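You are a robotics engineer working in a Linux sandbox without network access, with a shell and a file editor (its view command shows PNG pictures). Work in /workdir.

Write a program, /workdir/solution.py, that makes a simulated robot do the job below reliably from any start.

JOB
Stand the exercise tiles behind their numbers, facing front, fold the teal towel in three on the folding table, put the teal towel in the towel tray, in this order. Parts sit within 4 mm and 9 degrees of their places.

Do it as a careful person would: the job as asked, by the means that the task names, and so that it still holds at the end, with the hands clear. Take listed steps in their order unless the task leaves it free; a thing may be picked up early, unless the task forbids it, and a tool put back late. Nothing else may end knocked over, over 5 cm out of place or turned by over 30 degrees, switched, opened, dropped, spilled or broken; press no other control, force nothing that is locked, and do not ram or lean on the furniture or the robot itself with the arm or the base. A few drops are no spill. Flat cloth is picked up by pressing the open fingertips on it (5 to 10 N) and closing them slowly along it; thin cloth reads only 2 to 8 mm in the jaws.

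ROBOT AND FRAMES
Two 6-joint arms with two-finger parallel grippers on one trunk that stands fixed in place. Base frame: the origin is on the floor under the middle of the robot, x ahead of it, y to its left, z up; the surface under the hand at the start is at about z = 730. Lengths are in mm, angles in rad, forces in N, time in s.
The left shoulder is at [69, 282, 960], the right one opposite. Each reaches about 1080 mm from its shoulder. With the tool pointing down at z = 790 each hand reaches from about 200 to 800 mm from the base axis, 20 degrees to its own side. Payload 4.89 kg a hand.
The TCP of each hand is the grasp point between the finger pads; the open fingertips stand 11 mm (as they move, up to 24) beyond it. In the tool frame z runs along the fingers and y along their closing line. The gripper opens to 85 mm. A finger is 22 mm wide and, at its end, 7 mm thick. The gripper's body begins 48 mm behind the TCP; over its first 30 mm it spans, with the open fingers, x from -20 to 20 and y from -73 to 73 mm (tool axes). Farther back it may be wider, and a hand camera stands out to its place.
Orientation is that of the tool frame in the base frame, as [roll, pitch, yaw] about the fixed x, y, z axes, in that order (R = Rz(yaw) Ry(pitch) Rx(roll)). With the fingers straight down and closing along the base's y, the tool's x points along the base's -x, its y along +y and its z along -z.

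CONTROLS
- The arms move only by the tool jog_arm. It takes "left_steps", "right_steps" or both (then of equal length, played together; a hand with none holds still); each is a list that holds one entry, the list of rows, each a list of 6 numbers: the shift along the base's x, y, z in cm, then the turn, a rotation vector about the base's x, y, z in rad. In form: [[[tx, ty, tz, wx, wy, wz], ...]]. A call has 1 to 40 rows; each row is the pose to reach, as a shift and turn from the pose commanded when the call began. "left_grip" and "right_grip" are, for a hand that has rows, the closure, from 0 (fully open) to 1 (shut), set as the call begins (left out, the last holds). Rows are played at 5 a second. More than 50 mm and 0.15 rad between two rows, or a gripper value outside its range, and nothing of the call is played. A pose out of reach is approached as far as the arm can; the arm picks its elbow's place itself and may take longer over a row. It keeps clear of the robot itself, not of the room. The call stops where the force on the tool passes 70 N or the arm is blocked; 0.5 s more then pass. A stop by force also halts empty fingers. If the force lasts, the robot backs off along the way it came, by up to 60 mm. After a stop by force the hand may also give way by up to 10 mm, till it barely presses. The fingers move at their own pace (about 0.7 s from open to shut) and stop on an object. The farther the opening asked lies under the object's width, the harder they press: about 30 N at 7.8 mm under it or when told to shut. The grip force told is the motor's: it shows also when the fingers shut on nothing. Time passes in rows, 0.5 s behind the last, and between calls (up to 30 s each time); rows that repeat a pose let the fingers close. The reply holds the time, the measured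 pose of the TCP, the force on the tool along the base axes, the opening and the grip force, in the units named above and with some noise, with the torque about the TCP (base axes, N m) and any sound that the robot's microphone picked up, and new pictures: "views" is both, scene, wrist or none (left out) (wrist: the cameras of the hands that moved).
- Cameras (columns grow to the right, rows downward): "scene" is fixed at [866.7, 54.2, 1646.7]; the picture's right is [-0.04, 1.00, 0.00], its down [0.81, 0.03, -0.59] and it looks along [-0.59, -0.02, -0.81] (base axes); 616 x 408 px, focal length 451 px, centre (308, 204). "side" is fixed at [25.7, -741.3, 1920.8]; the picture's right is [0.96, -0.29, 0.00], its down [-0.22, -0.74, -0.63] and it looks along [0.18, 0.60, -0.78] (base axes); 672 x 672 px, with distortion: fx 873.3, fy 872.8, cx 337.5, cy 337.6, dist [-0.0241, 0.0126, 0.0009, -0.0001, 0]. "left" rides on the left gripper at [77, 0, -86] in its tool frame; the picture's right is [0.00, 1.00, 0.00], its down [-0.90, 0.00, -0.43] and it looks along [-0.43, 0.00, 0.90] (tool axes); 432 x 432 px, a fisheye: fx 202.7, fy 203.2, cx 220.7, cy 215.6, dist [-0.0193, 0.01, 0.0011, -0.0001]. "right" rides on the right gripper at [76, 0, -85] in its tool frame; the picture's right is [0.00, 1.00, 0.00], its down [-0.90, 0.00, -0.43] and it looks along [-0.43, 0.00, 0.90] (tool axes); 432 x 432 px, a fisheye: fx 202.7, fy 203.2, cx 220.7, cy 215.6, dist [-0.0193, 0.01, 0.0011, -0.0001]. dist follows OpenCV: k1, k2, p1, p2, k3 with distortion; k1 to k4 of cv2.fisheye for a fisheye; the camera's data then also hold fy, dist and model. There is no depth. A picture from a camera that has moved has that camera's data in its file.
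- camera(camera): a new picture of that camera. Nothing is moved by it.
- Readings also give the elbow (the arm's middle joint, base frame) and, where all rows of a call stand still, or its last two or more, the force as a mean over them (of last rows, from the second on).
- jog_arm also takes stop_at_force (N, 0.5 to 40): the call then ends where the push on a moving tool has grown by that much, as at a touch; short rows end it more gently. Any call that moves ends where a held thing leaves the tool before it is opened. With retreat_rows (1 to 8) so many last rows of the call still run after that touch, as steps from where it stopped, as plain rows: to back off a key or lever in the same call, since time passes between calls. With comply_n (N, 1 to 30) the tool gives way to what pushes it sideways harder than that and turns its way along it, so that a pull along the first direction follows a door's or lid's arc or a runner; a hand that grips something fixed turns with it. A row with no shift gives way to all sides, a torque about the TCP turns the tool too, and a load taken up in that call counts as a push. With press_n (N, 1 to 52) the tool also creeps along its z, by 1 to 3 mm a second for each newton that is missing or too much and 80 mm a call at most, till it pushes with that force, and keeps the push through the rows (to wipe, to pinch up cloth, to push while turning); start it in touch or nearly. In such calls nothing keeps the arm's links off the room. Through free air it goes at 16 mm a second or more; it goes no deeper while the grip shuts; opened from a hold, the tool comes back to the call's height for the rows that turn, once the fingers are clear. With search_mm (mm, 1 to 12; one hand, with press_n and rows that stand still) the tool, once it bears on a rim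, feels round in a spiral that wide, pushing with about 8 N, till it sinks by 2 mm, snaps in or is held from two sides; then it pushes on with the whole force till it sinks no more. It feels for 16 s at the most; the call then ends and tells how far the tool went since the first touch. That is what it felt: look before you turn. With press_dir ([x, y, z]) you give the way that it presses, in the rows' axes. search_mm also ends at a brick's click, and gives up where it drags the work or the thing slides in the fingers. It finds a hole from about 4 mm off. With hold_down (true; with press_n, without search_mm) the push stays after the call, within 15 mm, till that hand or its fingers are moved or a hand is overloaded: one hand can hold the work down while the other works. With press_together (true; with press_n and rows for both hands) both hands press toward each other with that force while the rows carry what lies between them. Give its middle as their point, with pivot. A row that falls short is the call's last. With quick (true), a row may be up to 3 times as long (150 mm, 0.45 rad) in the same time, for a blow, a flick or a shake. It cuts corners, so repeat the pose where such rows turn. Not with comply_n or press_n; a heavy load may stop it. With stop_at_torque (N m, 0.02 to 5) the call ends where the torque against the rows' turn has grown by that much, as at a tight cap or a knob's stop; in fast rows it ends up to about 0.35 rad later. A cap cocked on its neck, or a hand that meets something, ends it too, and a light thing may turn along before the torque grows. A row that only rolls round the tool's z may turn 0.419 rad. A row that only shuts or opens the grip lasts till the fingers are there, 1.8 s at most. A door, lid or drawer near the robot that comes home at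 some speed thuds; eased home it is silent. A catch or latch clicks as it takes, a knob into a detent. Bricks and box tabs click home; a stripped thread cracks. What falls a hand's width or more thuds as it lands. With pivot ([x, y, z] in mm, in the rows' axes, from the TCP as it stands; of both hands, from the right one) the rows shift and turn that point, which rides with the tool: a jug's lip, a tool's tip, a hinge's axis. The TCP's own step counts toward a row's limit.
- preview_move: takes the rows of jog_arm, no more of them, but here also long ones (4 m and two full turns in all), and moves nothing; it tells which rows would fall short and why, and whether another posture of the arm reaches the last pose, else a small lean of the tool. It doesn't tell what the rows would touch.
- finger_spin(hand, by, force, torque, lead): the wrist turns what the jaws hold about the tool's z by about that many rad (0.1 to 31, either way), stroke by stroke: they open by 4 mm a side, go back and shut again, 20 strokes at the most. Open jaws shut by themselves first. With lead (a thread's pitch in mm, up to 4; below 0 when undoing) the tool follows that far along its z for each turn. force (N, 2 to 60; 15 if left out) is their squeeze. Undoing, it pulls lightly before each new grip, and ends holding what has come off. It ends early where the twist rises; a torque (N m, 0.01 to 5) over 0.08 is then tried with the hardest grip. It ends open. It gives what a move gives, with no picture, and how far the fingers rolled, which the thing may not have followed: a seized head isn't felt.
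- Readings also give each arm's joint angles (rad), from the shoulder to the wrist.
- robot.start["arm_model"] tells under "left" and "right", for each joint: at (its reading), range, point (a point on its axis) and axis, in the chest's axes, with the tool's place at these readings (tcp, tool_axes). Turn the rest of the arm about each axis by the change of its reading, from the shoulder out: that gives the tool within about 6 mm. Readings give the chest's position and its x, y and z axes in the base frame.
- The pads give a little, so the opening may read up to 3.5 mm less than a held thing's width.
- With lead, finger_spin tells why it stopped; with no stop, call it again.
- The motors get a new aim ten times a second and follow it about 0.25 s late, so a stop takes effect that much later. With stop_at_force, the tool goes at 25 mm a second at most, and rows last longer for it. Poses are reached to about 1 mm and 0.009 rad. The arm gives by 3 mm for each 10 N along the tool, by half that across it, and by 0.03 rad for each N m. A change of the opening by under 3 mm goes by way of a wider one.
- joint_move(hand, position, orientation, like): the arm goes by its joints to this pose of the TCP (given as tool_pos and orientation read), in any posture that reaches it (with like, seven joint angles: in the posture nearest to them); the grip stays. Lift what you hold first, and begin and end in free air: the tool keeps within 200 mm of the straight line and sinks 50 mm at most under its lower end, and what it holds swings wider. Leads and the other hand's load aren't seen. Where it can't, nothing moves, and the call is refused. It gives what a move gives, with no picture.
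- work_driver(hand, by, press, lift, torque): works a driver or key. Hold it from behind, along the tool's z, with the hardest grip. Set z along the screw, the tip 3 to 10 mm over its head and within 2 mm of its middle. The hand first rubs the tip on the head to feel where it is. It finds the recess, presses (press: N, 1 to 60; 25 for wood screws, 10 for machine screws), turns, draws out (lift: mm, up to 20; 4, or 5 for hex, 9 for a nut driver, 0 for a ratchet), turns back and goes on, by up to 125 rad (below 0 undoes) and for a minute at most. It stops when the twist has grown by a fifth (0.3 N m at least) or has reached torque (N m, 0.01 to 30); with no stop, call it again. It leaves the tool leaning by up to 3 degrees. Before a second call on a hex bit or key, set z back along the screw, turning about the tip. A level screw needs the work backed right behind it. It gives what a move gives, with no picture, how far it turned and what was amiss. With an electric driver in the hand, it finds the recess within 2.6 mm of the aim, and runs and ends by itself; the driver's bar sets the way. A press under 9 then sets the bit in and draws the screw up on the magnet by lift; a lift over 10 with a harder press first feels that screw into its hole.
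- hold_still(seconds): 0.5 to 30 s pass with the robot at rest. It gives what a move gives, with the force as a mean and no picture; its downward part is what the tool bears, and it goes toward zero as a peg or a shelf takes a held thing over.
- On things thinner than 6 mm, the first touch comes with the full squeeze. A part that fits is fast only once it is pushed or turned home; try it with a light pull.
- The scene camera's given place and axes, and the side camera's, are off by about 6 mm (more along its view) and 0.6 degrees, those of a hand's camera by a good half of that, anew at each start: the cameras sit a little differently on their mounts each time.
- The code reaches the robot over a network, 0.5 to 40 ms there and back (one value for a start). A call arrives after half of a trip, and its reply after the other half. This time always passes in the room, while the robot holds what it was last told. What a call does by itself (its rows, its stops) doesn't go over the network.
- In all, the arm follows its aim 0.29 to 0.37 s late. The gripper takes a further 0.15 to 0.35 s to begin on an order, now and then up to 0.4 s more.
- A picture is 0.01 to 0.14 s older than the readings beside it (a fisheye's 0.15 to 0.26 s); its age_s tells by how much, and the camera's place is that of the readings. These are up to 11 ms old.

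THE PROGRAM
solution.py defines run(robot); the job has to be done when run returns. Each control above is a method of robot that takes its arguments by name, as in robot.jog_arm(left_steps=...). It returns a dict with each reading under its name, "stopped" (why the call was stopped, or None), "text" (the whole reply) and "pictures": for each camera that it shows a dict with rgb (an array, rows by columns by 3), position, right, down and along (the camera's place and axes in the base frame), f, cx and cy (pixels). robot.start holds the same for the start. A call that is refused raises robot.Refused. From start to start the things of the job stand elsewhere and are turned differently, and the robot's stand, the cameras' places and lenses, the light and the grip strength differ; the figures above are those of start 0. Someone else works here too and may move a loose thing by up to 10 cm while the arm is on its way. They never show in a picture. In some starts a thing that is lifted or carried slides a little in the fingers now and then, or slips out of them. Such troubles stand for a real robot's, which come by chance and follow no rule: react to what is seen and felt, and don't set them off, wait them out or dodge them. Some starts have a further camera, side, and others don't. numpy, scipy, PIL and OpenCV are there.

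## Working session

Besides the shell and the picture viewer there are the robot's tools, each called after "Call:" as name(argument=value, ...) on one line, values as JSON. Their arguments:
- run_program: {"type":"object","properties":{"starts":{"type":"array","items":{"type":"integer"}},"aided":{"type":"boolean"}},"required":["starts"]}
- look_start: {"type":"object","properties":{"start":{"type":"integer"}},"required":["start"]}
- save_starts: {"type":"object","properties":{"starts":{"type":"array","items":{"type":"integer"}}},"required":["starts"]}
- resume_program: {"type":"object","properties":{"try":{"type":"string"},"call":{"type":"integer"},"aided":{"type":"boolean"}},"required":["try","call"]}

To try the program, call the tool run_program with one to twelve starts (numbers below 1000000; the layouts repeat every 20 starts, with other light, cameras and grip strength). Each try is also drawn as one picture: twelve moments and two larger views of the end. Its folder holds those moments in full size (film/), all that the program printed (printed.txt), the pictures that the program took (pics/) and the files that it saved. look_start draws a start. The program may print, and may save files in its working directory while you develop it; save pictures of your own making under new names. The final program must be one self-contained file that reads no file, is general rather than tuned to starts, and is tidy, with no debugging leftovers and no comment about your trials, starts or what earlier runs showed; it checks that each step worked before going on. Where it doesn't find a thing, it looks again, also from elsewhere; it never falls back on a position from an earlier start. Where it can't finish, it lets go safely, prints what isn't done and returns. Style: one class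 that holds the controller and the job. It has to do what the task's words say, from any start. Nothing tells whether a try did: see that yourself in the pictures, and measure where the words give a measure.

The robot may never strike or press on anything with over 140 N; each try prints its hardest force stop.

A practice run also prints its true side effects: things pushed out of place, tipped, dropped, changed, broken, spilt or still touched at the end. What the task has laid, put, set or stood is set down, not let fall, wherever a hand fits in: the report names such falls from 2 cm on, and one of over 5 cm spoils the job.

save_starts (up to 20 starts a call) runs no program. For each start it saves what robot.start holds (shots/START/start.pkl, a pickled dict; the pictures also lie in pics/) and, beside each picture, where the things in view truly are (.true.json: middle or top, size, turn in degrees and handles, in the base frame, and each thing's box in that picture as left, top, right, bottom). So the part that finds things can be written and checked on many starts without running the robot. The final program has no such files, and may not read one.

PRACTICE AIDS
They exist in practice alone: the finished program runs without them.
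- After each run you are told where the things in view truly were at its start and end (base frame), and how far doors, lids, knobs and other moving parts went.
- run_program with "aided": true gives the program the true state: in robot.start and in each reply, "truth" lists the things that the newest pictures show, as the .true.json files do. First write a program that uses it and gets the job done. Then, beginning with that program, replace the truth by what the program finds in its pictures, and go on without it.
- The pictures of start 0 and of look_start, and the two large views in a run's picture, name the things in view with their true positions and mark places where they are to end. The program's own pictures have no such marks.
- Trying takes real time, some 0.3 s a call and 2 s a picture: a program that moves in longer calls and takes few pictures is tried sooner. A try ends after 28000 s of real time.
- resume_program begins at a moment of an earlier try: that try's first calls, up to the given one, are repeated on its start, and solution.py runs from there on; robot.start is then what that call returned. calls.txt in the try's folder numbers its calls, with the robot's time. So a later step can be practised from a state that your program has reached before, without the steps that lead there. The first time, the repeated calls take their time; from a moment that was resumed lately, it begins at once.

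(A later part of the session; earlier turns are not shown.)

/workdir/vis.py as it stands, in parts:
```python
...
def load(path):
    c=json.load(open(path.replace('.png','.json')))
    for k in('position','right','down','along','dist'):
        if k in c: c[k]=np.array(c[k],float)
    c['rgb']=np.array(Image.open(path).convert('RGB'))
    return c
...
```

```bash
cd /workdir && cat src/20* src/60* && cat x10.py x12.py
```

```text
    # ------------------------------------------------------------------ pictures

    def develop(self, name, picture):
        """A picture with its colour cast taken out, as hue and chroma, and its camera."""
        rgb = picture["rgb"].astype(np.float32)
        lit = (rgb.max(-1) > 90) & (rgb.max(-1) < 250)
        for tint in (0.5, 0.25, 0.12):
            grey = rgb[lit & (np.ptp(rgb, axis=-1) < tint * rgb.max(-1))]
            if len(grey) > 500:
                rgb /= np.median(grey / grey.mean(-1, keepdims=True), axis=0)
        hue, saturation, value = cv2.split(cv2.cvtColor(rgb / 255, cv2.COLOR_RGB2HSV))
        glare = np.clip((picture["rgb"][..., 0] - 225.0) / 30, 0, 1)  # orange looks yellow where red is cut off
        hue -= glare * np.interp(hue, [24, 43, 51], [0, 13, 0])
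        axes = np.stack([picture["right"], picture["down"], picture["along"]], axis=1)
        return dict(picture, name=name, hue=hue, saturation=saturation, value=value,
                    chroma=saturation * value, axes=Rotation.from_matrix(axes).as_matrix())

    def camera_pose(self, view, mount=None):
        mount = self.mounts[view["name"]] if mount is None else mount
        return (view["position"] + view["axes"] @ mount[:3],
                view["axes"] @ Rotation.from_rotvec(mount[3:]).as_matrix())

    @staticmethod
    def fisheye(view, angle):
        return angle * np.polyval(np.r_[view["dist"][::-1], 1.0], angle * angle)

    def project(self, view, points, mount=None):
        """The pixels at which a hand's camera sees these points."""
        origin, axes = self.camera_pose(view, mount)
        local = (np.asarray(points, float) - origin) @ axes
        across = np.linalg.norm(local[..., :2], axis=-1) + 1e-9
        scale = self.fisheye(view, np.arctan2(across, local[..., 2])) / across
        return local[..., :2] * scale[..., None] * [view["f"], view["fy"]] + [view["cx"], view["cy"]]

    def rays(self, view, pixels):
        """The camera's place, and the directions in which it sees these pixels."""
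        origin, axes = self.camera_pose(view)
        flat = (np.asarray(pixels, float) - [view["cx"], view["cy"]]) / [view["f"], view["fy"]]
        radius = np.linalg.norm(flat, axis=-1, keepdims=True) + 1e-9
        angles = np.linspace(0, 1.6, 400)
        angle = np.interp(radius, self.fisheye(view, angles), angles)
        return origin, np.concatenate([flat / radius * np.sin(angle), np.cos(angle)], -1) @ axes.T

    def on_level(self, view, pixels, z):
        """The points at height z that these pixels show."""
        origin, rays = self.rays(view, pixels)
        return origin + rays * (z - origin[2]) / np.minimum(rays[..., 2:], -0.05)

    @staticmethod
    def sample(image, pixels):
        return map_coordinates(image, [pixels[..., 1], pixels[..., 0]], order=1)

    @staticmethod
    def near_hue(view, hue, spread):
        return np.exp(-(((view["hue"] - hue + 180) % 360 - 180) / spread) ** 4)

    def colour(self, view, number):
        """How strongly each pixel has the colour of this tile (0 for tile 1)."""
        if number not in view:
            view[number] = view["chroma"] * self.near_hue(view, *COLOURS[number][:2])
        return view[number]

    def patches(self, view, number, z):
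        """Middle, area and outline at height z of each patch in a tile's colour."""
        mask = (view["saturation"] > COLOURS[number][2]) & (self.colour(view, number) > COLOURS[number][3])
        mask = cv2.morphologyEx(mask.astype(np.uint8), cv2.MORPH_CLOSE, np.ones((3, 3)))
        found = []
        for contour in cv2.findContours(mask, cv2.RETR_EXTERNAL, cv2.CHAIN_APPROX_NONE)[0]:
            if len(contour) < 10:
                continue
            outline = self.on_level(view, cv2.convexHull(contour)[:, 0], z)
            moments = cv2.moments(outline[:, :2].astype(np.float32))
            if moments["m00"] > 60:
                middle = np.array([moments["m10"], moments["m01"], z * moments["m00"]]) / moments["m00"]
                found.append((middle, moments["m00"], outline))
        return found

    def edges(self, view, image, points, outward, reach, faint):
        """Where paint ends near these points of an outline: which points, pixels, normals."""
        pixels = self.project(view, points)
        tangent = self.project(view, points + np.cross(outward, points - self.camera_pose(view)[0]) * 1e-3) - pixels
        normal = tangent[:, ::-1] * [1, -1] / (np.linalg.norm(tangent, axis=1, keepdims=True) + 1e-9)
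        normal *= np.sign(np.sum(normal * (self.project(view, points + outward) - pixels), 1))[:, None]
        steps = np.arange(-reach - 2, reach + 2.01, 0.25)
        profile = self.sample(image, pixels[:, None] + normal[:, None] * steps[:, None])
        inner, outer = profile[:, :-12], profile[:, 12:]
        fall = (inner - outer) * (1 - 0.3 * np.abs(steps[6:-6]) / reach) * (outer < 0.6 * inner)
        rows, best = np.arange(len(points)), fall.argmax(1)
        inner, outer = inner[rows, best], outer[rows, best]
        window = profile[rows[:, None], best[:, None] + np.arange(13)]
        share = np.clip((window - outer[:, None]) / (inner - outer + 1e-6)[:, None], 0, 1)
        offset = steps[best] + 0.25 * (share.sum(1) - 0.5)
        seen = (fall[rows, best] > faint) & (np.abs(offset) < reach)
        seen &= np.linalg.norm(pixels - [view["cx"], view["cy"]], axis=1) < 0.47 * image.shape[0]
        return seen, (pixels + normal * offset[:, None])[seen], normal[seen]

    @staticmethod
    def shifted(pose, change):
        """A pose (place, axes) after a shift and a turn in its own frame."""
        return pose[0] + pose[1] @ change[:3], pose[1] @ Rotation.from_rotvec(change[3:6]).as_matrix()

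    def fit(self, views, outline, pose, slack, calibrate=None, reaches=(6, 3, 2), faint=0.06):
        """Fit a thing's pose, and a camera's seat if one is named, to the colour edges in views.

        outline(eye) gives, for an eye in the thing's frame, (tile number, points, outward
        directions); slack says how far each of the six numbers of the pose may be off.
        Returns the pose and the share of the outline that lies on an edge.
        """
        scale = np.r_[slack, 1.0, 4.0, 4.0, 4.0, 0.008, 0.008, 0.008]
        x = np.zeros(13 if calibrate else 7)
        if calibrate:
            x[7:] = self.mounts[calibrate] / scale[7:]
        for reach in reaches:
            place, axes = self.shifted(pose, x[:6] * scale[:6])
            matches, total = [], 0
            for view in views:
                for number, points, outward in outline((self.camera_pose(view)[0] - place) @ axes):
                    seen, pixels, normal = self.edges(view, self.colour(view, number),
                                                      place + points @ axes.T, outward @ axes.T, reach, faint)
                    matches.append((view, points[seen], pixels, normal))
                    total += len(points)
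            matches = [(view, *(np.concatenate([m[i] for m in matches if m[0] is view]) for i in (1, 2, 3)))
                       for view in views if any(m[0] is view for m in matches)]
            if sum(len(m[1]) for m in matches) < 4:
                return pose, 0.0

            def misses(x):
                place, axes = self.shifted(pose, x[:6] * scale[:6])
                return np.concatenate([
                    np.sum((self.project(view, place + points @ axes.T,
                                         x[7:] * scale[7:] if view["name"] == calibrate else None)
                            - pixels) * normal, 1) + 0.3 * x[6]
                    for view, points, pixels, normal in matches])

            def cost(x):
                miss = misses(x)
                return np.r_[2 * miss / (1 + (miss * 2 / reach) ** 2) ** 0.25, x]

            x = least_squares(cost, x, max_nfev=12).x
            if calibrate:
                self.mounts[calibrate] = x[7:] * scale[7:]
        self.rms = np.sqrt(np.mean(np.minimum(misses(x) ** 2, 1))), x[6] * 0.3  # DEBUG
        return self.shifted(pose, x[:6] * scale[:6]), np.sum(np.abs(misses(x)) < 1.0) / total

    # ------------------------------------------------------------------ stand and tiles in pictures

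    @staticmethod
    def level_axes(along):
        """Upright axes whose x runs in this direction on the table."""
        x = np.array([along[0], along[1], 0.0]) / np.hypot(along[0], along[1])
        return np.stack([x, np.cross(UP, x), UP], axis=1)

    @staticmethod
    def label_outline(numbers):
        """The labels' edges in the stand's frame, whose origin is the mouth of the middle slot."""
        rim = [((side * LABEL[0] / 2, y, 0), (side, 0, 0)) for side in (-1, 1) for y in (-6, -2, 2, 6)]
        rim += [((x, side * LABEL[1] / 2, 0), (0, side, 0)) for side in (-1, 1) for x in (-11, -8.5, 8.5, 11)]
        points, outward = np.array(rim, float).transpose(1, 0, 2)
        return lambda eye: [(n, points + [(n - 3) * PITCH, -LABEL_AHEAD, 0], outward) for n in numbers]

    def spot_stand(self, view):
        """The stand's pose from the row of coloured labels, or of the tiles that stand behind them; or None."""
        best, score = None, 0.3
        for z, ahead, largest in ((STAND_TOP, LABEL_AHEAD, 1000), (TILE_Z + 10, 0, 9000)):
            spots = [(n, middle) for n in range(7) for middle, area, _ in self.patches(view, n, z)
                     if 200 < area < largest]
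            rows = [[(n, at) for n, at in spots if np.linalg.norm(at - at_a - (at_b - at_a) * (n - a) / (b - a)) < 7]
                    for (a, at_a), (b, at_b) in itertools.combinations(spots, 2)
                    if a != b and abs(np.linalg.norm(at_b - at_a) / (b - a) / PITCH - 1) < 0.1]
            row = max(rows, key=len, default=[])
            if len(row) < 3:
                continue
            along, middle = np.polyfit([n - 3 for n, _ in row], [at for _, at in row], 1)
            axes = self.level_axes(along)
            pose = np.r_[middle[:2], STAND_TOP] + axes[:, 1] * ahead, axes
            pose, share = self.fit([view], self.label_outline(range(7)), pose,
                                   [10, 10, 0.01, 0.001, 0.001, 0.05], reaches=(8, 4, 2))
            if share > score:
                best, score = pose, share
        return best

    @staticmethod
    def tile_outline(number, sunk=0.0):
        """The edges of a tile that an eye sees against other things, down to where it is sunk."""
        low, high = -TILE / 2 + UP * sunk, TILE / 2

        def outline(eye):
            points, outward = [], []
            for along in range(3):
                a, b = (along + 1) % 3, (along + 2) % 3
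                for side_a, side_b in itertools.product((-1, 1), repeat=2):
                    edge, out = np.zeros(3), np.zeros(3)
                    edge[a], edge[b] = (high if side_a > 0 else low)[a], (high if side_b > 0 else low)[b]
                    shows = side_a * (eye[a] - edge[a]) > 0, side_b * (eye[b] - edge[b]) > 0
                    if shows[0] == shows[1] or (sunk and edge[2] < 0):
                        continue
                    out[a], out[b] = side_a, side_b
                    for t in np.linspace(low[along] + 2, high[along] - 2, (8, 4, 8)[along]):
                        edge[along] = t
                        sight = edge - eye
                        normal = np.cross(np.eye(3)[along], sight)
                        points.append(edge.copy())
                        outward.append(normal * np.sign(normal @ out) / np.linalg.norm(normal))
            return [(number, np.array(points), np.array(outward))]

        return outline

    def print_on(self, view, pose):
        """How much print shows on the face that a tile turns to the camera: the contrast of its upright lines."""
        place, axes = pose
        side = np.sign((self.camera_pose(view)[0] - place) @ axes[:, 1])
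        face = [[(x, side * TILE[1] / 2, z) for x in range(-16, 17)] for z in range(-8, 28)]
        grey = np.log(self.sample(view["rgb"].mean(-1) + 1, self.project(view, place + np.array(face) @ axes.T)))
        grey = gaussian_filter1d(grey, 2, axis=0)
        return np.std(grey - gaussian_filter1d(grey, 3, axis=1))

    def spot_tile(self, view, number):
        """The pose of a tile that stands upright in a slot, or None, and how well it fits the picture."""
        label_seen = self.on_level(view, self.project(view, self.label(number)), TILE_Z + 15)
        best, score = None, 0.5
        for middle, area, outline in self.patches(view, number, TILE_Z + 15):
            if not 200 < area < 9000 or np.linalg.norm(middle - label_seen) < 8:
                continue
            guesses = [self.tiles[number][1]] if number in self.tiles else [self.stand[1]]
            _, (length, width), angle = cv2.minAreaRect(outline[:, :2].astype(np.float32))
            if max(length, width) > 2 * min(length, width):
                along = self.turn(UP, angle + (90 if width > length else 0))[:, 0]
                guesses.append(self.level_axes(along * np.sign(along @ guesses[0][:, 0])))
            for axes in guesses:
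                pose, share = self.fit([view], self.tile_outline(number, SLOT_DEPTH),
                                       (middle - UP * 15, axes), [10, 10, 0.01, 0.001, 0.001, 0.15], reaches=(8, 4, 2))
                if share > score:
                    best, score = pose, share
        return best, score

    def spot_loose(self, views, number, near):
        """The pose of a tile that lies any way round near a place, and how well it fits the pictures.

        A swarm of poses gathers where the tile's faces cover the most of its colour and the
        least of anything else, low ones preferred; the best is fitted to the colour's edges.
        """
        origin, shape = np.array([near[0] - 90, near[1] - 90, TABLE_Z - 2]), np.array([90, 90, 60])
        cells = np.stack(np.indices(shape), -1) * 2.0 + origin
        label = self.stand[0] + self.label_outline([number])(None)[0][1] @ self.stand[1].T
        paint = []
        for view in views:
            image = np.minimum(grey_closing(self.colour(view, number), 5) / COLOURS[number][3], 1.3) - 0.4
            cv2.fillConvexPoly(image, cv2.convexHull(self.project(view, label).round().astype(np.int32)), -0.1)
            paint.append(np.pad(self.sample(image, self.project(view, cells[1:-1, 1:-1, 1:-1])), 1, constant_values=-2))
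        paint, sights = np.stack(paint, -1), np.array([self.unit(view["position"] - near) for view in views]).T
        normals = np.repeat(np.vstack([np.eye(3), -np.eye(3)]), [9, 50, 6] * 2, axis=0)
        chance, odds, found = np.random.default_rng(0), np.exp(12 * paint.mean(-1, dtype=float).ravel()), []
        for _ in range(3):
            places = chance.choice(cells.reshape(-1, 3), 1000, p=odds / odds.sum())
            turns = Rotation.from_quat(chance.normal(size=(1000, 4)))
            for spread in np.geomspace(1, 0.1, 20):
                skin = np.where(normals, normals, chance.uniform(-1, 1, normals.shape)) * TILE / 2
                axes = turns.inv().as_matrix()
                at = np.clip(np.rint((places[:, None] + skin @ axes - origin) / 2).astype(int), 0, shape - 1)
                cover = np.sum(paint[tuple(at.transpose(2, 0, 1))] * np.maximum(normals @ axes @ sights, 0), (1, 2))
                best = np.argsort(0.3 * places[:, 2] - cover)[:100].repeat(10)
                pose = places[best].mean(0), axes[best[0]].T
                places = places[best] + chance.normal(size=(1000, 3)) * 5 * spread
                turns = turns[best] * Rotation.from_rotvec(chance.normal(size=(1000, 3)) * 0.25 * spread)
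            found.append(self.fit(views, self.tile_outline(number), pose, [5, 5, 5, 0.1, 0.1, 0.1], faint=0.04))
        self.found = found  # DEBUG
        return max(found, key=lambda fit: fit[1])

    def way_round(self, views, number, pose, expected):
        """Of the four poses that look alike in outline, the one with print at the top of its front.

        Where that part is hidden, the axes nearest to the expected ones are taken.
        """
        band = np.array([[(x, -TILE[1] / 2, z) for x in range(-17, 18)] for z in range(21, 33)])

        def likelihood(axes):
            contrast = []
            for view in views:
                pixels = self.project(view, pose[0] + band @ axes.T)
                if (self.unit(pose[0] - view["position"]) @ axes[:, 1] > 0.3
                        and np.percentile(self.sample(self.colour(view, number), pixels), 20) > COLOURS[number][3] / 2):
                    grey = np.log(self.sample(view["rgb"].mean(-1) + 1, pixels))
                    contrast.append(np.std(gaussian_filter(grey, 1) - gaussian_filter(grey, 3)) - 0.03)
            self.ev = getattr(self, "ev", [])[-3:] + [np.round(np.array(contrast) + 0.03, 3).tolist()]  # DEBUG
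            return np.median(contrast or 0) + 0.001 * np.sum(axes * expected)

        return pose[0], max((pose[1] * [a, b, a * b] for a in (1, -1) for b in (1, -1)), key=likelihood)

    # ------------------------------------------------------------------ the whole job

    def empty_hands(self):
        """Set down whatever the hands hold, and open them."""
        holding = [hand for hand in HANDS if self.holds(hand)]
        if holding:
            drop = min(self.place(hand)[2] for hand in holding) - TABLE_Z - TIP - 10
            self.travel({hand: [(self.place(hand) - UP * drop, None)] for hand in holding},
                        step=5, stop_at_force=4, exact=False)
            self.release(holding)

    def run(self):
        try:
            self.stand_tiles()
            self.done.add("tiles")
            self.stow_towel()
            self.done.add("tray")
            if self.stray_tiles():
                self.done.discard("tiles")
                self.stand_tiles()
                self.done.add("tiles")
        except Exception as trouble:  # whatever went wrong, the hands still have to let go
            self.log(__import__("traceback").format_exc())  # DEBUG
            print(f"Stopped: {trouble}.")
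        for step in (self.empty_hands, lambda: self.park("right"), lambda: self.park("left")):
            with contextlib.suppress(self.Failed, self.Slipped, self.robot.Refused):
                step()
        missing = [words for step, words in STEPS.items() if step not in self.done]
        print(f"Not done: {'; '.join(missing)}." if missing else "The job is done.")


def run(robot):
    Job(robot).run()
import inspect, json
class Dropper(Job):
    drop = None
    def jog(self, steps, opening=None, **options):
        names = [f.function for f in inspect.stack()]
        if self.drop is not None and "carry_tile" in names and "move" not in names:
            share, self.drop = self.drop, None
            rows = steps["left"][0]
            k = int(np.clip(round((len(rows) - 3) * share) - 1, 0, len(rows) - 3))
            if k: Job.jog(self, {"left": [rows[:k]]}, **options)
            b = np.array(rows[k - 1]) if k else np.zeros(6)
            rest = [np.r_[np.array(x[:3]) - b[:3], (Rotation.from_rotvec(x[3:]) * Rotation.from_rotvec(b[3:]).inv()).as_rotvec()].tolist() for x in rows[k:k + 4]]
            self.log("INJECT", share, k, len(rows))
            Job.jog(self, {"left": [rest]}, opening=13)
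            self.stay(["left"], 3, opening=0)
            return "stopped: the held thing left the tool"
        return Job.jog(self, steps, opening, **options)
import inspect, json
class Dropper(Job):
    drop = None
    def jog(self, steps, opening=None, **options):
        names = [f.function for f in inspect.stack()]
        if self.drop is not None and "carry_tile" in names and "move" not in names:
            share, self.drop = self.drop, None
            rows = steps["left"][0]
            k = int(np.clip(round((len(rows) - 3) * share) - 1, 0, len(rows) - 3))
            if k: Job.jog(self, {"left": [rows[:k]]}, **options)
            b = np.array(rows[k - 1]) if k else np.zeros(6)
            rest = [np.r_[np.array(x[:3]) - b[:3], (Rotation.from_rotvec(x[3:]) * Rotation.from_rotvec(b[3:]).inv()).as_rotvec()].tolist() for x in rows[k:k + 4]]
            self.log("INJECT", share, k, len(rows))
            Job.jog(self, {"left": [rest]}, opening=13)
            self.stay(["left"], 3, opening=0)
            return "stopped: the held thing left the tool"
        return Job.jog(self, steps, opening, **options)
def run(robot):
    j = Dropper(robot); rng = np.random.default_rng(int(abs(robot.start["left_force"][0] * 1000) + abs(robot.start["left_tool_pos"][0] * 10)))
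    j.park("right"); view = j.find_stand(calibrate=True)
    for n in range(7):
        p, _ = j.spot_tile(view, n)
        if p is not None: j.tiles[n] = p; j.side = min(j.side, p[0][1] - PITCH / 2 - 5)
    for n in sorted(rng.permutation(7)[:3]):
        n = int(n); j.drop = rng.uniform(0.05, 1.0); t = j.state["time"]
        try: j.stand_tile(n); print(n + 1, "in" if j.in_place(n, j.tiles[n]) else "NOT IN", round(j.state["time"] - t))
        except Exception as e: print("failed", n + 1, repr(e)); j.log(__import__("traceback").format_exc()); j.empty_hands()
    j.look_from("left", j.stand[0] - j.stand[1][:, 1] * 150 + UP * 210, j.turn(j.stand[1][:, 0], 10) @ j.down(-j.stand[1][:, 1]))
```

```bash
cd /workdir && ls runs | tail -12; for s in 0 11; do echo == $s; cat runs/046_start$s/printed.txt | cut -c1-300; grep -n -i -B8 -A3 "forearm" runs/046_start$s/log.txt | cut -c1-330; done
```

```text
044_start2210
044_start2235
045_start0
045_start11
045_start15
045_start17
045_start3
045_start7
046_start0
046_start11
046_start17
046_start7
== 0
2 in 66
3 in 169
failed 7 Blocked('stopped in row 14 (left hand): the arm was blocked (forearm on something outside); the commanded pose is now the measured one')
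226-[177 339.0]   look left
227-[178 341.9]   jog l [ 420.8 -110.   868.4] F[-0.62 -0.09  0.2 ] w60.7 g0.0 
228-[179 341.9]   look left
229-[179 341.9] loose 7 [ 549.5  -185.12  756.  ] [ 553.29 -185.61  734.45] 0.96
230-[179 341.9]    up [-0.  1. -0.] front [-0.02 -0.   -1.  ] [[], [0.007, 0.004, 0.005, 0.005, 0.005], [], [0.01, 0.006, 0.008, 0.014, 0.026]] [([553.0, -184.0, 734.0], 90)]
231-[179 341.9] turn up goal [ 1. -0.  0.  0.  1.  0. -0.  0.  1.] tool [-0.01 -0.71 -0.71] [ 0.01 -0.71  0.71] 44.99999999999999 [ 553.35 -170.4   741.59]
232-[180 347.0]   jog l [ 551.1 -118.9  802.8] F[ 0.31 -0.24 -0.18] w60.7 g0.0 
233-[181 349.6]   jog l [ 553.1 -142.9  768.9] F[-0.18  0.24  0.19] w60.7 g0.1 
234:[182 352.9]   jog l [ 560.8 -167.8  753.2] F[-0.1  0.7  0. ] w60.7 g0.1 stopped in row 14 (left hand): the arm was blocked (forearm on something outside); the commanded pose is now the measured one the left forearm leant on something, up to 78 N hardest press of base, trunk or arm so far: 78 N stops so far: 1
235-[182 352.9] Traceback (most recent call last):
236-  File "solution.py", line 1477, in run
237-    try: j.stand_tile(n); print(n + 1, "in" if j.in_place(n, j.tiles[n]) else "NOT IN", round(j.state["time"] - t))
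--
245-  File "solution.py", line 268, in touch
246-    return bool(self.move(hand, place, axes, step=step, rest=1, stop_at_force=force, **options))
247-                ~~~~~~~~~^^^^^^^^^^^^^^^^^^^^^^^^^^^^^^^^^^^^^^^^^^^^^^^^^^^^^^^^^^^^^^^^^^^^^^
248-  File "solution.py", line 241, in move
249-    return self.travel({hand: [(place, axes)]}, **options)
250-           ~~~~~~~~~~~^^^^^^^^^^^^^^^^^^^^^^^^^^^^^^^^^^^^
251-  File "solution.py", line 234, in travel
252-    raise (self.Slipped if "left the tool" in stopped else self.Blocked)(stopped)
253:<run_path>.Job.Blocked: stopped in row 14 (left hand): the arm was blocked (forearm on something outside); the commanded pose is now the measured one
254-
255:[183 358.6]   jog l [463.9  94.3 894.3] F[-0.11  0.5  -0.15] w60.7 g0.0  the left forearm leant on something, up to 12 N hardest press of base, trunk or arm so far: 78 N stops so far: 1
256-[184 358.6]   look left
== 11
2 in 70
3 in 64
failed 4 Blocked('stopped in row 14 (left hand): the arm was blocked (forearm on something outside); the commanded pose is now the measured one')
167-[130 239.5]   look left
168-[131 242.4]   jog l [ 421.2 -199.8  869. ] F[-0.49  0.16 -0.03] w61.3 g0.1 
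169-[132 242.4]   look left
170-[132 242.4] loose 4 [ 548.65 -274.    756.  ] [ 552.29 -274.07  735.37] 0.87
171-[132 242.4]    up [0.02 1.   0.  ] front [ 0.  0. -1.] [[0.005, 0.004, 0.005, 0.009, 0.01], [], [0.005, 0.006, 0.007, 0.004], []] [([552.0, -274.0, 734.0], 90)]
172-[132 242.4] turn up goal [ 1. -0.  0.  0.  1.  0. -0.  0.  1.] tool [-0.01 -0.7  -0.71] [-0.01 -0.71  0.7 ] 44.99999999999999 [ 552.52 -258.91  742.61]
173-[133 247.5]   jog l [ 551.1 -207.9  802.7] F[ 0.03  0.1  -0.33] w61.3 g0.1 
174-[134 250.2]   jog l [ 553.  -232.2  771.2] F[ 0.   -0.37  0.12] w61.3 g0.0 
175:[135 253.5]   jog l [ 558.6 -252.8  759.1] F[-0.3 -0.8 -0.6] w61.3 g0.1 stopped in row 14 (left hand): the arm was blocked (forearm on something outside); the commanded pose is now the measured one the left forearm leant on something, up to 78 N hardest press of base, trunk or arm so far: 74 N stops so far: 1
176-[135 253.5] Traceback (most recent call last):
177-  File "solution.py", line 1477, in run
178-    try: j.stand_tile(n); print(n + 1, "in" if j.in_place(n, j.tiles[n]) else "NOT IN", round(j.state["time"] - t))
--
186-  File "solution.py", line 268, in touch
187-    return bool(self.move(hand, place, axes, step=step, rest=1, stop_at_force=force, **options))
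188-                ~~~~~~~~~^^^^^^^^^^^^^^^^^^^^^^^^^^^^^^^^^^^^^^^^^^^^^^^^^^^^^^^^^^^^^^^^^^^^^^
189-  File "solution.py", line 241, in move
190-    return self.travel({hand: [(place, axes)]}, **options)
191-           ~~~~~~~~~~~^^^^^^^^^^^^^^^^^^^^^^^^^^^^^^^^^^^^
192-  File "solution.py", line 234, in travel
193-    raise (self.Slipped if "left the tool" in stopped else self.Blocked)(stopped)
194:<run_path>.Job.Blocked: stopped in row 14 (left hand): the arm was blocked (forearm on something outside); the commanded pose is now the measured one
195-
196:[136 259.2]   jog l [482.9   8.5 894.4] F[0.17 0.64 0.12] w61.3 g0.0  the left forearm leant on something, up to 12 N hardest press of base, trunk or arm so far: 74 N stops so far: 1
197-[137 259.2]   look left
```

```bash
cd /workdir && ls runs/046_start0 runs/046_start0/film; tail -5 runs/046_start0/calls.txt | cut -c1-400; python3 - <<'E'
import pickle
s=pickle.load(open('shots/0/start.pkl','rb'))
import pprint
pprint.pprint(s['arm_model']['left'],width=200)
print([k for k in s])
E
```

```text
runs/046_start0:
calls.txt
film
film.png
log.txt
pics
printed.txt
solution.py

runs/046_start0/film:
00_0s.png
01_22s.png
02_44s.png
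03_63s.png
04_86s.png
05_104s.png
06_134s.png
07_163s.png
08_212s.png
09_255s.png
10_320s.png
11_359s.png
180 347.0 s jog_arm
181 349.6 s jog_arm
182 352.9 s jog_arm
183 358.6 s jog_arm
184 358.6 s camera
{'at': [-0.06423, 0.23667, 0.0, 1.56853, 1.80554, 1.57045, -0.06405],
 'axis': [[0.0, 0.0, -1.0], [-0.0642, 0.9979, 0.0], [0.0, 0.0, 0.0], [-0.0642, 0.9979, 0.0], [0.0642, -0.9979, 0.0], [0.9979, 0.0642, 0.0002], [-0.0003, 0.0003, 1.0]],
 'point': [[60.0, 420.0, 0.0], [68.9, 282.3, 0.0], [68.9, 282.3, 0.0], [159.9, 419.4, 413.1], [540.4, 443.9, 322.0], [548.6, 317.1, 322.0], [648.4, 323.5, 222.1]],
 'range': [[-2.96706, 2.96706], [-1.65806, 1.95477], [0.0, 0.0], [0.03491, 2.86234], [-1.15192, 4.76475], [-2.96706, 2.96706], [-3.05433, 3.05433]],
 'slides': [False, False, False, False, False, False, False],
 'tcp': [648.4, 323.5, 80.0],
 'tool_axes': [[-1.0, -0.0002, -0.0003], [-0.0002, 1.0, -0.0003], [0.0003, -0.0003, -1.0]]}
['stopped', 'text', 'time', 'left_tool_pos', 'left_orientation', 'left_force', 'left_ft_torque', 'left_grip_width', 'left_grasp_force', 'left_joint angles', 'left_elbow', 'right_tool_pos', 'right_orientation', 'right_force', 'right_ft_torque', 'right_grip_width', 'right_grasp_force', 'right_joint angles', 'right_elbow', 'chest position', 'chest axes', 'pictures', 'arm_model']
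```

```bash
cd /workdir && cat runs/046_start17/printed.txt; grep -v "  look\|  jog" runs/046_start17/log.txt | cut -c1-260 | head -150
```

```text
1 in 38
failed 4 Blocked('the left hand does not reach [ 666. -199.  850.]')
5 NOT IN 295
[11 17.2] stand [577.37  24.09 756.32] [ 0.02 -1.   -0.  ] 0.9803571428571428 [ 1.28  0.6  -0.91  0.01  0.27  0.23]
[13 20.2] tile 1 [655.17 -19.29 777.  ] 1.0
[15 21.9] check [-0.09 -0.86 -0.  ] 0.9 [-0.06  0.03 -1.33]
[21 33.3] INJECT 0.859102819817769 10 16
[23 36.5] SLIPPED stopped: the held thing left the tool
[35 55.0] loose 1 [582.56 184.41 756.  ] [574.07 184.08 776.68] 0.815
[35 55.0]    up [ 0.01 -0.01  1.  ] front [-1.   -0.02  0.01] [[0.003], [], [], [0.067]] [([575.0, 184.0, 777.0], 0)]
[37 59.7] tile 4 [654.33 -71.39 777.  ] 1.0
[39 61.5] check [ 0.11 -1.45 -0.  ] 0.7 [ 0.18 -0.02 -2.66]
[44 70.0] INJECT 0.24181406830516827 1 11
[46 73.1] SLIPPED stopped: the held thing left the tool
[58 91.1] loose 4 [584.76 -70.17 756.  ] [584.99 -68.06 761.02] 0.975
[58 91.1]    up [-1.    0.02 -0.01] front [ 0.01 -0.01 -1.  ] [[0.003, 0.005, 0.003, 0.005, 0.004], [], [0.003, 0.003, 0.004, 0.004, 0.005], []] [([586.0, -68.0, 760.0], 90)]
[58 91.1] turn up goal [-1.  0.  0.  0.  0.  1.  0.  1.  0.] tool [-0.   -0.01 -1.  ] [-1.    0.02  0.  ] 45.00000000000002 [585.   -67.99 769.53]
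[77 134.1] loose 4 [ 623.73 -249.86  756.  ] [ 628.9  -250.56  735.09] 0.815
[77 134.1]    up [0.01 1.   0.02] front [ 0.01  0.02 -1.  ] [[0.008, 0.006, 0.007, 0.008], [], [0.007, 0.009, 0.126, 0.012, 0.006], []] [([630.0, -250.0, 734.0], 90)]
[77 134.1] turn up goal [ 1. -0.  0.  0.  1.  0. -0.  0.  1.] tool [ 0.   -0.7  -0.72] [-0.01 -0.72  0.7 ] 45.00000000000001 [ 628.95 -235.48  742.51]
[94 166.9] loose 4 [ 624.17 -250.42  756.  ] [ 629.14 -250.46  734.69] 0.81
[94 166.9]    up [0.   1.   0.01] front [-0.01  0.01 -1.  ] [[], [0.008, 0.007, 0.351, 0.012, 0.006], [], [0.006, 0.006, 0.006, 0.005]] [([630.0, -250.0, 734.0], 90)]
[94 166.9] turn up goal [ 1. -0.  0.  0.  1.  0. -0.  0.  1.] tool [-0.01 -0.7  -0.71] [ 0.   -0.71  0.7 ] 45.00000000000001 [ 629.27 -235.32  741.99]
[111 200.2] loose 4 [ 623.38 -249.83  756.  ] [ 628.72 -250.41  734.77] 0.83
[111 200.2]    up [0.   1.   0.02] front [ 0.    0.02 -1.  ] [[0.007, 0.01, 0.008, 0.008, 0.008], [], [0.007, 0.006, 0.007, 0.005], []] [([630.0, -250.0, 734.0], 90)]
[111 200.2] turn up goal [ 1. -0.  0.  0.  1.  0. -0.  0.  1.] tool [-0.   -0.69 -0.72] [-0.   -0.72  0.69] 45.0 [ 628.76 -235.35  742.22]
[128 233.2] loose 4 [ 623.88 -249.77  756.  ] [ 628.78 -250.56  735.09] 0.83
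[128 233.2]    up [-0.    1.    0.02] front [ 0.01  0.02 -1.  ] [[0.006, 0.007, 0.006, 0.005], [], [0.007, 0.011, 0.018, 0.01, 0.006], []] [([630.0, -250.0, 734.0], 90)]
[128 233.2] turn up goal [ 1. -0.  0.  0.  1.  0. -0.  0.  1.] tool [ 0.01 -0.7  -0.72] [-0.   -0.72  0.7 ] 45.0 [ 628.72 -235.49  742.52]
[145 265.8] loose 4 [ 623.2  -249.47  756.  ] [ 628.72 -250.48  735.47] 0.835
[145 265.8]    up [-0.    1.    0.01] front [ 0.    0.01 -1.  ] [[0.007, 0.01, 0.007, 0.01, 0.007], [], [0.01, 0.007, 0.006, 0.005], []] [([630.0, -250.0, 734.0], 90)]
[145 265.8] turn up goal [ 1. -0.  0.  0.  1.  0. -0.  0.  1.] tool [ 0.   -0.7  -0.71] [ 0.   -0.71  0.7 ] 45.00000000000001 [ 628.68 -235.35  742.79]
[162 298.2] loose 4 [ 623.89 -249.69  756.  ] [ 628.97 -250.48  734.84] 0.845
[162 298.2]    up [0.   1.   0.01] front [-0.01  0.01 -1.  ] [[0.006, 0.01, 0.007, 0.009, 0.005], [], [0.007, 0.006, 0.007, 0.007], []] [([630.0, -250.0, 734.0], 90)]
[162 298.2] turn up goal [ 1. -0.  0.  0.  1.  0. -0.  0.  1.] tool [-0.01 -0.7  -0.72] [ 0.   -0.72  0.7 ] 45.0 [ 629.12 -235.38  742.23]
[179 330.8] loose 4 [ 623.31 -249.78  756.  ] [ 628.87 -250.48  735.05] 0.835
[179 330.8]    up [0.   1.   0.01] front [-0.    0.01 -1.  ] [[], [0.006, 0.007, 0.007, 0.01, 0.005], [], [0.009, 0.007, 0.005, 0.007]] [([630.0, -250.0, 734.0], 90)]
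[179 330.8] turn up goal [ 1. -0.  0.  0.  1.  0. -0.  0.  1.] tool [-0.   -0.7  -0.71] [ 0.   -0.71  0.7 ] 44.99999999999999 [ 628.92 -235.34  742.35]
[196 363.9] loose 4 [ 623.84 -250.21  756.  ] [ 628.81 -250.4   735.07] 0.79
[196 363.9]    up [0.   1.   0.01] front [ 0.    0.01 -1.  ] [[0.009, 0.004, 0.007, 0.005], [], [0.005, 0.008, 0.335, 0.011, 0.007], []] [([630.0, -250.0, 734.0], 90)]
[196 363.9] turn up goal [ 1. -0.  0.  0.  1.  0. -0.  0.  1.] tool [-0.   -0.7  -0.72] [-0.   -0.72  0.7 ] 45.0 [ 628.83 -235.3   742.45]
[206 388.0] Traceback (most recent call last):
  File "solution.py", line 1477, in run
    try: j.stand_tile(n); print(n + 1, "in" if j.in_place(n, j.tiles[n]) else "NOT IN", round(j.state["time"] - t))
         ~~~~~~~~~~~~^^^
  File "solution.py", line 903, in stand_tile
    self.turn_up(number, pose, offset)
    ~~~~~~~~~~~~^^^^^^^^^^^^^^^^^^^^^^
  File "solution.py", line 861, in turn_up
    self.let_go("left", opening)
    ~~~~~~~~~~~^^^^^^^^^^^^^^^^^
  File "solution.py", line 705, in let_go
    self.move(hand, self.place(hand) - self.axes(hand)[:, 2] * 55, rest=0)
    ~~~~~~~~~^^^^^^^^^^^^^^^^^^^^^^^^^^^^^^^^^^^^^^^^^^^^^^^^^^^^^^^^^^^^^
  File "solution.py", line 241, in move
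    return self.travel({hand: [(place, axes)]}, **options)
           ~~~~~~~~~~~^^^^^^^^^^^^^^^^^^^^^^^^^^^^^^^^^^^^
  File "solution.py", line 237, in travel
    raise self.Blocked(f"the {hand} hand does not reach {poses[hand][-1][0].round()}")
<run_path>.Job.Blocked: the left hand does not reach [ 666. -199.  850.]

[208 394.0] tile 5 [657.36 139.46 777.  ] 1.0
[210 395.7] check [ 0.07 -0.51 -0.  ] 0.9 [ 0.1   0.06 -1.6 ]
[215 404.6] INJECT 0.44786063178135277 4 14
[217 407.9] SLIPPED stopped: the held thing left the tool
[229 426.7] loose 5 [623.64  94.18 756.  ] [617.42  83.24 766.58] 0.775
[229 426.7]    up [ 0.01 -0.    1.  ] front [-1.   -0.03  0.01] [[], [0.078], [0.02], []] [([618.0, 83.0, 767.0], 0)]
[231 430.1] check [ 0.08 -0.11 -0.  ] 0.9 [ 0.41  0.11 -0.49]
[244 450.9] loose 5 [625.32  82.62 756.  ] [617.28  83.02 766.62] 0.77
[244 450.9]    up [ 0.01 -0.    1.  ] front [-1.   -0.03  0.01] [[], [0.022], [0.084], []] [([618.0, 83.0, 767.0], 0)]
[246 454.6] check [-0.    0.15  0.  ] 0.9 [ 0.1   0.07 -0.11]
[259 475.6] loose 5 [623.94  82.85 756.  ] [617.87  82.84 766.43] 0.765
[259 475.6]    up [-0. -0.  1.] front [-1.   -0.02 -0.  ] [[], [0.022], [0.083], []] [([618.0, 83.0, 767.0], 0)]
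[261 479.1] check [-0.28  0.07 -0.  ] 0.9 [-0.09  0.23 -0.59]
[274 500.2] loose 5 [624.46  83.21 756.  ] [617.3   83.21 766.74] 0.76
[274 500.2]    up [ 0.01 -0.    1.  ] front [-1.   -0.02  0.01] [[], [0.082], [0.021], []] [([618.0, 83.0, 767.0], 0)]
[276 504.0] check [-0.19 -0.15  0.  ] 0.9 [ 0.01 -0.1  -0.22]
[289 524.9] loose 5 [624.88  83.08 756.  ] [617.51  83.18 766.62] 0.765
[289 524.9]    up [ 0.01 -0.01  1.  ] front [-1.   -0.02  0.01] [[], [0.083], [0.022], []] [([618.0, 83.0, 767.0], 0)]
[291 528.4] check [ 0.08  0.02 -0.  ] 0.875 [0.06 0.71 0.32]
[304 549.3] loose 5 [625.02  81.98 756.  ] [617.51  82.92 766.39] 0.76
[304 549.3]    up [0.01 0.   1.  ] front [-1.   -0.02  0.01] [[0.079], [], [], [0.024]] [([618.0, 83.0, 767.0], 0)]
[306 553.2] check [-0.01  0.9  -0.  ] 0.8 [0.05 2.36 2.11]
[319 574.0] loose 5 [625.92  83.01 756.  ] [617.24  83.01 767.04] 0.775
[319 574.0]    up [ 0.01 -0.01  1.  ] front [-1.   -0.02  0.01] [[], [0.021], [0.08], []] [([618.0, 83.0, 767.0], 0)]
[321 578.5] check [-0.24  0.08  0.  ] 0.9 [-0.18  0.18 -0.51]
[334 599.5] loose 5 [624.74  81.55 756.  ] [617.54  82.91 766.58] 0.775
[334 599.5]    up [0. 0. 1.] front [-1.   -0.02  0.  ] [[], [0.084], [0.022], []] [([618.0, 83.0, 767.0], 0)]
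[336 604.0] check [-0.1   0.36  0.  ] 0.9 [ 0.05  0.1  -0.03]
[349 624.9] loose 5 [624.65  83.99 756.  ] [617.5   83.22 766.88] 0.78
[349 624.9]    up [ 0.01 -0.01  1.  ] front [-1.   -0.03  0.01] [[], [0.082], [0.023], []] [([618.0, 83.0, 767.0], 0)]
[351 628.7] check [ 0.08 -0.14 -0.  ] 0.9 [ 0.01  0.16 -0.55]
[364 649.7] loose 5 [625.01  82.71 756.  ] [617.59  82.88 766.22] 0.775
[364 649.7]    up [0.01 0.   1.  ] front [-1.   -0.02  0.01] [[], [0.022], [0.076], []] [([618.0, 83.0, 767.0], 0)]
[366 653.4] check [-0.11  0.73  0.  ] 0.9 [-0.03 -0.02  0.82]
[379 674.2] loose 5 [625.07  83.07 756.  ] [617.72  83.11 766.45] 0.775
[379 674.2]    up [ 0.   -0.01  1.  ] front [-1.   -0.02  0.  ] [[0.023], [], [], [0.082]] [([618.0, 83.0, 767.0], 0)]
[381 678.0] check [-0.2   0.15  0.  ] 0.9 [-0.12  0.16  0.17]
```

```bash
cd /workdir && grep -n "" runs/046_start17/log.txt | sed -n '/\[229 426.7\] loose/,/\[246 454.6\] check/p' | cut -c1-260; echo; grep -n "" runs/046_start17/log.txt | sed -n '/\[77 134.1\] turn/,/\[94 166.9\] loose/p' | cut -c1-260 | head -12;  grep -n "" runs/046_start17/log.txt | sed -n '/\[196 363.9\] turn/,/Traceback/p' | cut -c1-300
```

```text
292:[229 426.7] loose 5 [623.64  94.18 756.  ] [617.42  83.24 766.58] 0.775
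293:[229 426.7]    up [ 0.01 -0.    1.  ] front [-1.   -0.03  0.01] [[], [0.078], [0.02], []] [([618.0, 83.0, 767.0], 0)]
294:[230 430.1]   jog l [617.4  83.  836.4] F[ 0.89 -0.4  -0.24] w31.9 g0.2 
295:[231 430.1]   look left
296:[231 430.1] check [ 0.08 -0.11 -0.  ] 0.9 [ 0.41  0.11 -0.49]
297:[232 432.9]   jog l [618.4  84.1 796.9] F[-0.8 -0.3  0.9] w31.9 g0.0 stopped in row 10 (left hand): the force on the tool changed by as much as was asked; the commanded pose now lies on the row's line, as far along as t
298:[233 434.3]   jog l [618.4  84.1 796.9] F[-0.12 -0.06  0.71] w31.9 g0.0 
299:[234 435.3]   jog l [618.4  84.  851.8] F[ 1.  -0.4  0.1] w31.9 g0.0 
300:[235 439.2]   jog l [644.7  83.3 954.6] F[ 0.01 -0.05 -0.04] w31.9 g0.1 
301:[236 439.2]   look left
302:[237 441.6]   jog l [703.4 213.9 870.4] F[ 0.42  0.48 -0.28] w31.9 g0.1 
303:[238 441.6]   look left
304:[239 444.3]   jog l [700.6 -46.3 867.6] F[ 0.11 -0.6   0.01] w31.9 g0.1 
305:[240 444.3]   look left
306:[241 448.1]   jog l [754.5 156.9 870.6] F[0.15 0.15 0.05] w31.9 g0.0 
307:[242 448.1]   look left
308:[243 450.9]   jog l [494.3 159.9 868.2] F[-0.48  0.16 -0.17] w31.9 g0.0 
309:[244 450.9]   look left
310:[244 450.9] loose 5 [625.32  82.62 756.  ] [617.28  83.02 766.62] 0.77
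311:[244 450.9]    up [ 0.01 -0.    1.  ] front [-1.   -0.03  0.01] [[], [0.022], [0.084], []] [([618.0, 83.0, 767.0], 0)]
312:[245 454.6]   jog l [619.7  82.6 839.5] F[ 0.64 -0.74  0.18] w31.9 g0.0 
313:[246 454.6]   look left
314:[246 454.6] check [-0.    0.15  0.  ] 0.9 [ 0.1   0.07 -0.11]

94:[77 134.1] turn up goal [ 1. -0.  0.  0.  1.  0. -0.  0.  1.] tool [ 0.   -0.7  -0.72] [-0.01 -0.72  0.7 ] 45.00000000000001 [ 628.95 -235.48  742.51]
95:[78 139.1]   jog l [ 628.1 -183.5  801.5] F[ 0.    0.04 -0.33] w60.9 g0.1 
96:[79 141.0]   jog l [ 629.1 -200.2  783.8] F[ 0.1 -0.1 -0.2] w60.9 g0.1 stopped in row 3 (left hand): the force on the tool changed by as much as was asked; the commanded pose now lies on the row's line, as far along as th
97:[80 142.4]   jog l [ 630.6 -203.6  780.4] F[ 0.2 -1.1  1.5] w60.9 g0.2 stopped in row 5 (left hand): the force on the tool changed by as much as was asked; the commanded pose now lies on the row's line, as far along as th
98:[81 143.7]   jog l [ 630.4 -203.4  781.1] F[-0.26  0.08  0.11] w60.9 g0.0 
99:[82 145.9]   jog l [ 630.9 -202.9  780.9] F[ 0.2  -0.82  1.84] w0.0 g29.4 
100:[83 148.1]   jog l [ 630.6 -203.3  780.9] F[ 0.05 -0.95  1.6 ] w61.4 g0.1 
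101:[84 149.1]   jog l [ 629.2 -165.2  821.4] F[-0.3  0.6  0. ] w61.4 g0.2 
102:[85 154.3]   jog l [ 657.3 -250.6  952.8] F[0.05 0.02 0.21] w61.4 g0.2 
103:[86 154.3]   look left
104:[87 156.7]   jog l [ 702.5 -118.9  870.4] F[ 0.41  0.17 -0.21] w61.4 g0.1 
105:[88 156.7]   look left
234:[196 363.9] turn up goal [ 1. -0.  0.  0.  1.  0. -0.  0.  1.] tool [-0.   -0.7  -0.72] [-0.   -0.72  0.7 ] 45.0 [ 628.83 -235.3   742.45]
235:[197 368.6]   jog l [ 624.7 -186.3  800.6] F[ 0.39  0.09 -0.28] w61.6 g0.2 
236:[198 371.1]   jog l [ 629.3 -208.2  770.1] F[ 0.13 -0.11 -0.25] w61.6 g0.2 
237:[199 373.7]   jog l [ 631.1 -226.5  754.9] F[-0.9 -0.4  0.9] w61.6 g0.1 stopped in row 10 (left hand): the force on the tool changed by as much as was asked; the commanded pose now lies on the row's line, as far along as t
238:[200 375.0]   jog l [ 630.7 -225.3  756. ] F[-0.19 -0.24  0.15] w61.6 g0.0 
239:[201 377.2]   jog l [ 630.7 -225.3  756. ] F[-0.17  0.03 -0.22] w44.8 g38.6 
240:[202 382.2]   jog l [ 627.4 -226.9  904.7] F[-0.4  0.7 -0.1] w44.8 g38.5  left hand out of reach, approached as far as the arm can: row 22 (row 22: joint 3 at its end (1 is at the shoulder); short by 1.0 mm and 0.052 rad)
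241:[203 384.0]   jog l [ 629.4 -227.2  823.5] F[ 0.69 -3.52 12.86] w44.8 g38.0 
242:[204 385.1]   jog l [ 629.3 -227.2  821.6] F[0.3 0.2 0. ] w44.8 g38.7 stopped in row 3 (left hand): the force on the tool changed by as much as was asked; the commanded pose now lies on the row's line, as far along as th
243:[205 386.9]   jog l [ 629.  -227.7  822. ] F[-0.15  0.23  0.12] w61.6 g0.1 
244:[206 388.0]   jog l [ 646.9 -211.7  837.1] F[0.  0.1 0.5] w61.6 g0.0  left hand out of reach, approached as far as the arm can: row 2 (row 2: joint 3 at its end (1 is at the shoulder); short by 27.0 mm and 0.0 rad)
245:[206 388.0] Traceback (most recent call last):
```

View /workdir/runs/046_start0/film.png

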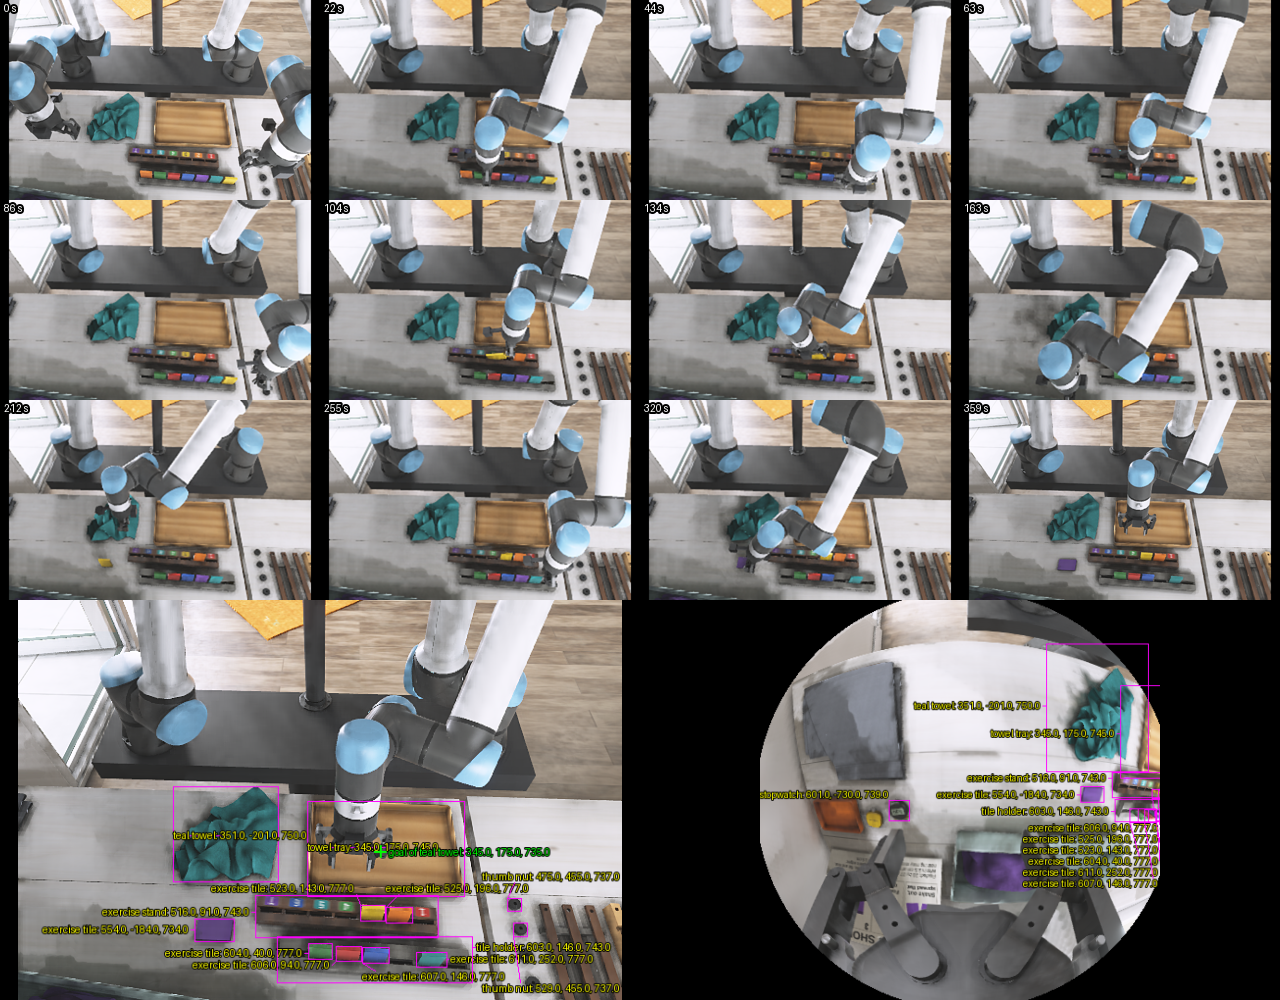

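```bash
cd /workdir && cat ed.py && ls shots | tr '\n' ' ' && ls shots/0 shots/0/pics && python3 - <<'E'
import json,glob,numpy as np
for s in range(20):
    T={}
    for f in glob.glob(f'shots/{s}/pics/*true.json')+glob.glob(f'shots/{s}/*true.json'):
        d=json.load(open(f))
        d=d if isinstance(d,list) else d.get('things',d)
        for t in d:
            T.setdefault(t['name'],{})[tuple(t['centre'])]=t
    st=list(T['exercise stand'].values())[0]; h=list(T['tile holder'].values())[0]; tw=list(T['teal towel'].values())[0]
    ys=[c[1] for c in T['exercise tile']]
    end=min(st['centre'][1]-159-45,min(ys)-31)
    sp=np.array([st['centre'][0]+50,end-70])
    print(s,st['centre'],st.get('yaw'),h['centre'],'towel',tw['centre'],tw.get('size'),tw.get('top_z'),'spare',sp,int(np.hypot(*(sp-[60,420]))))
E
```

```text
def sub(f,a,b):
    f='/workdir/src/'+f; s=open(f).read(); assert s.count(a)==1,(f,a,s.count(a)); open(f,'w').write(s.replace(a,b))
def cut(f,a,b,new=''):
    """replace from marker a up to marker b (None: the end)"""
    f='/workdir/src/'+f; s=open(f).read(); i=s.index(a); k=len(s) if b is None else s.index(b,i+1); open(f,'w').write(s[:i]+new+s[k:])
0 1 10 11 12 13 14 15 16 17 18 19 2 200 201 202 203 204 205 206 207 208 209 210 211 212 213 214 215 216 217 218 219 220 221 222 223 224 225 226 227 228 229 230 231 232 233 234 235 236 237 238 239 240 241 242 243 244 245 246 247 248 249 250 251 252 253 254 255 256 257 258 259 260 261 262 263 264 265 266 267 268 269 270 271 272 273 274 275 276 277 278 279 280 281 282 283 284 285 286 287 288 289 290 291 292 293 294 295 296 297 298 299 3 4 5 6 7 8 9 shots/0:
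pics
start.pkl

shots/0/pics:
000_left.json
000_left.png
000_left.true.json
000_right.json
000_right.png
000_right.true.json
000_scene.json
000_scene.png
000_scene.true.json
000_side.json
000_side.png
000_side.true.jsonTraceback (most recent call last):
  File "<stdin>", line 8, in <module>
KeyError: 'centre'
```

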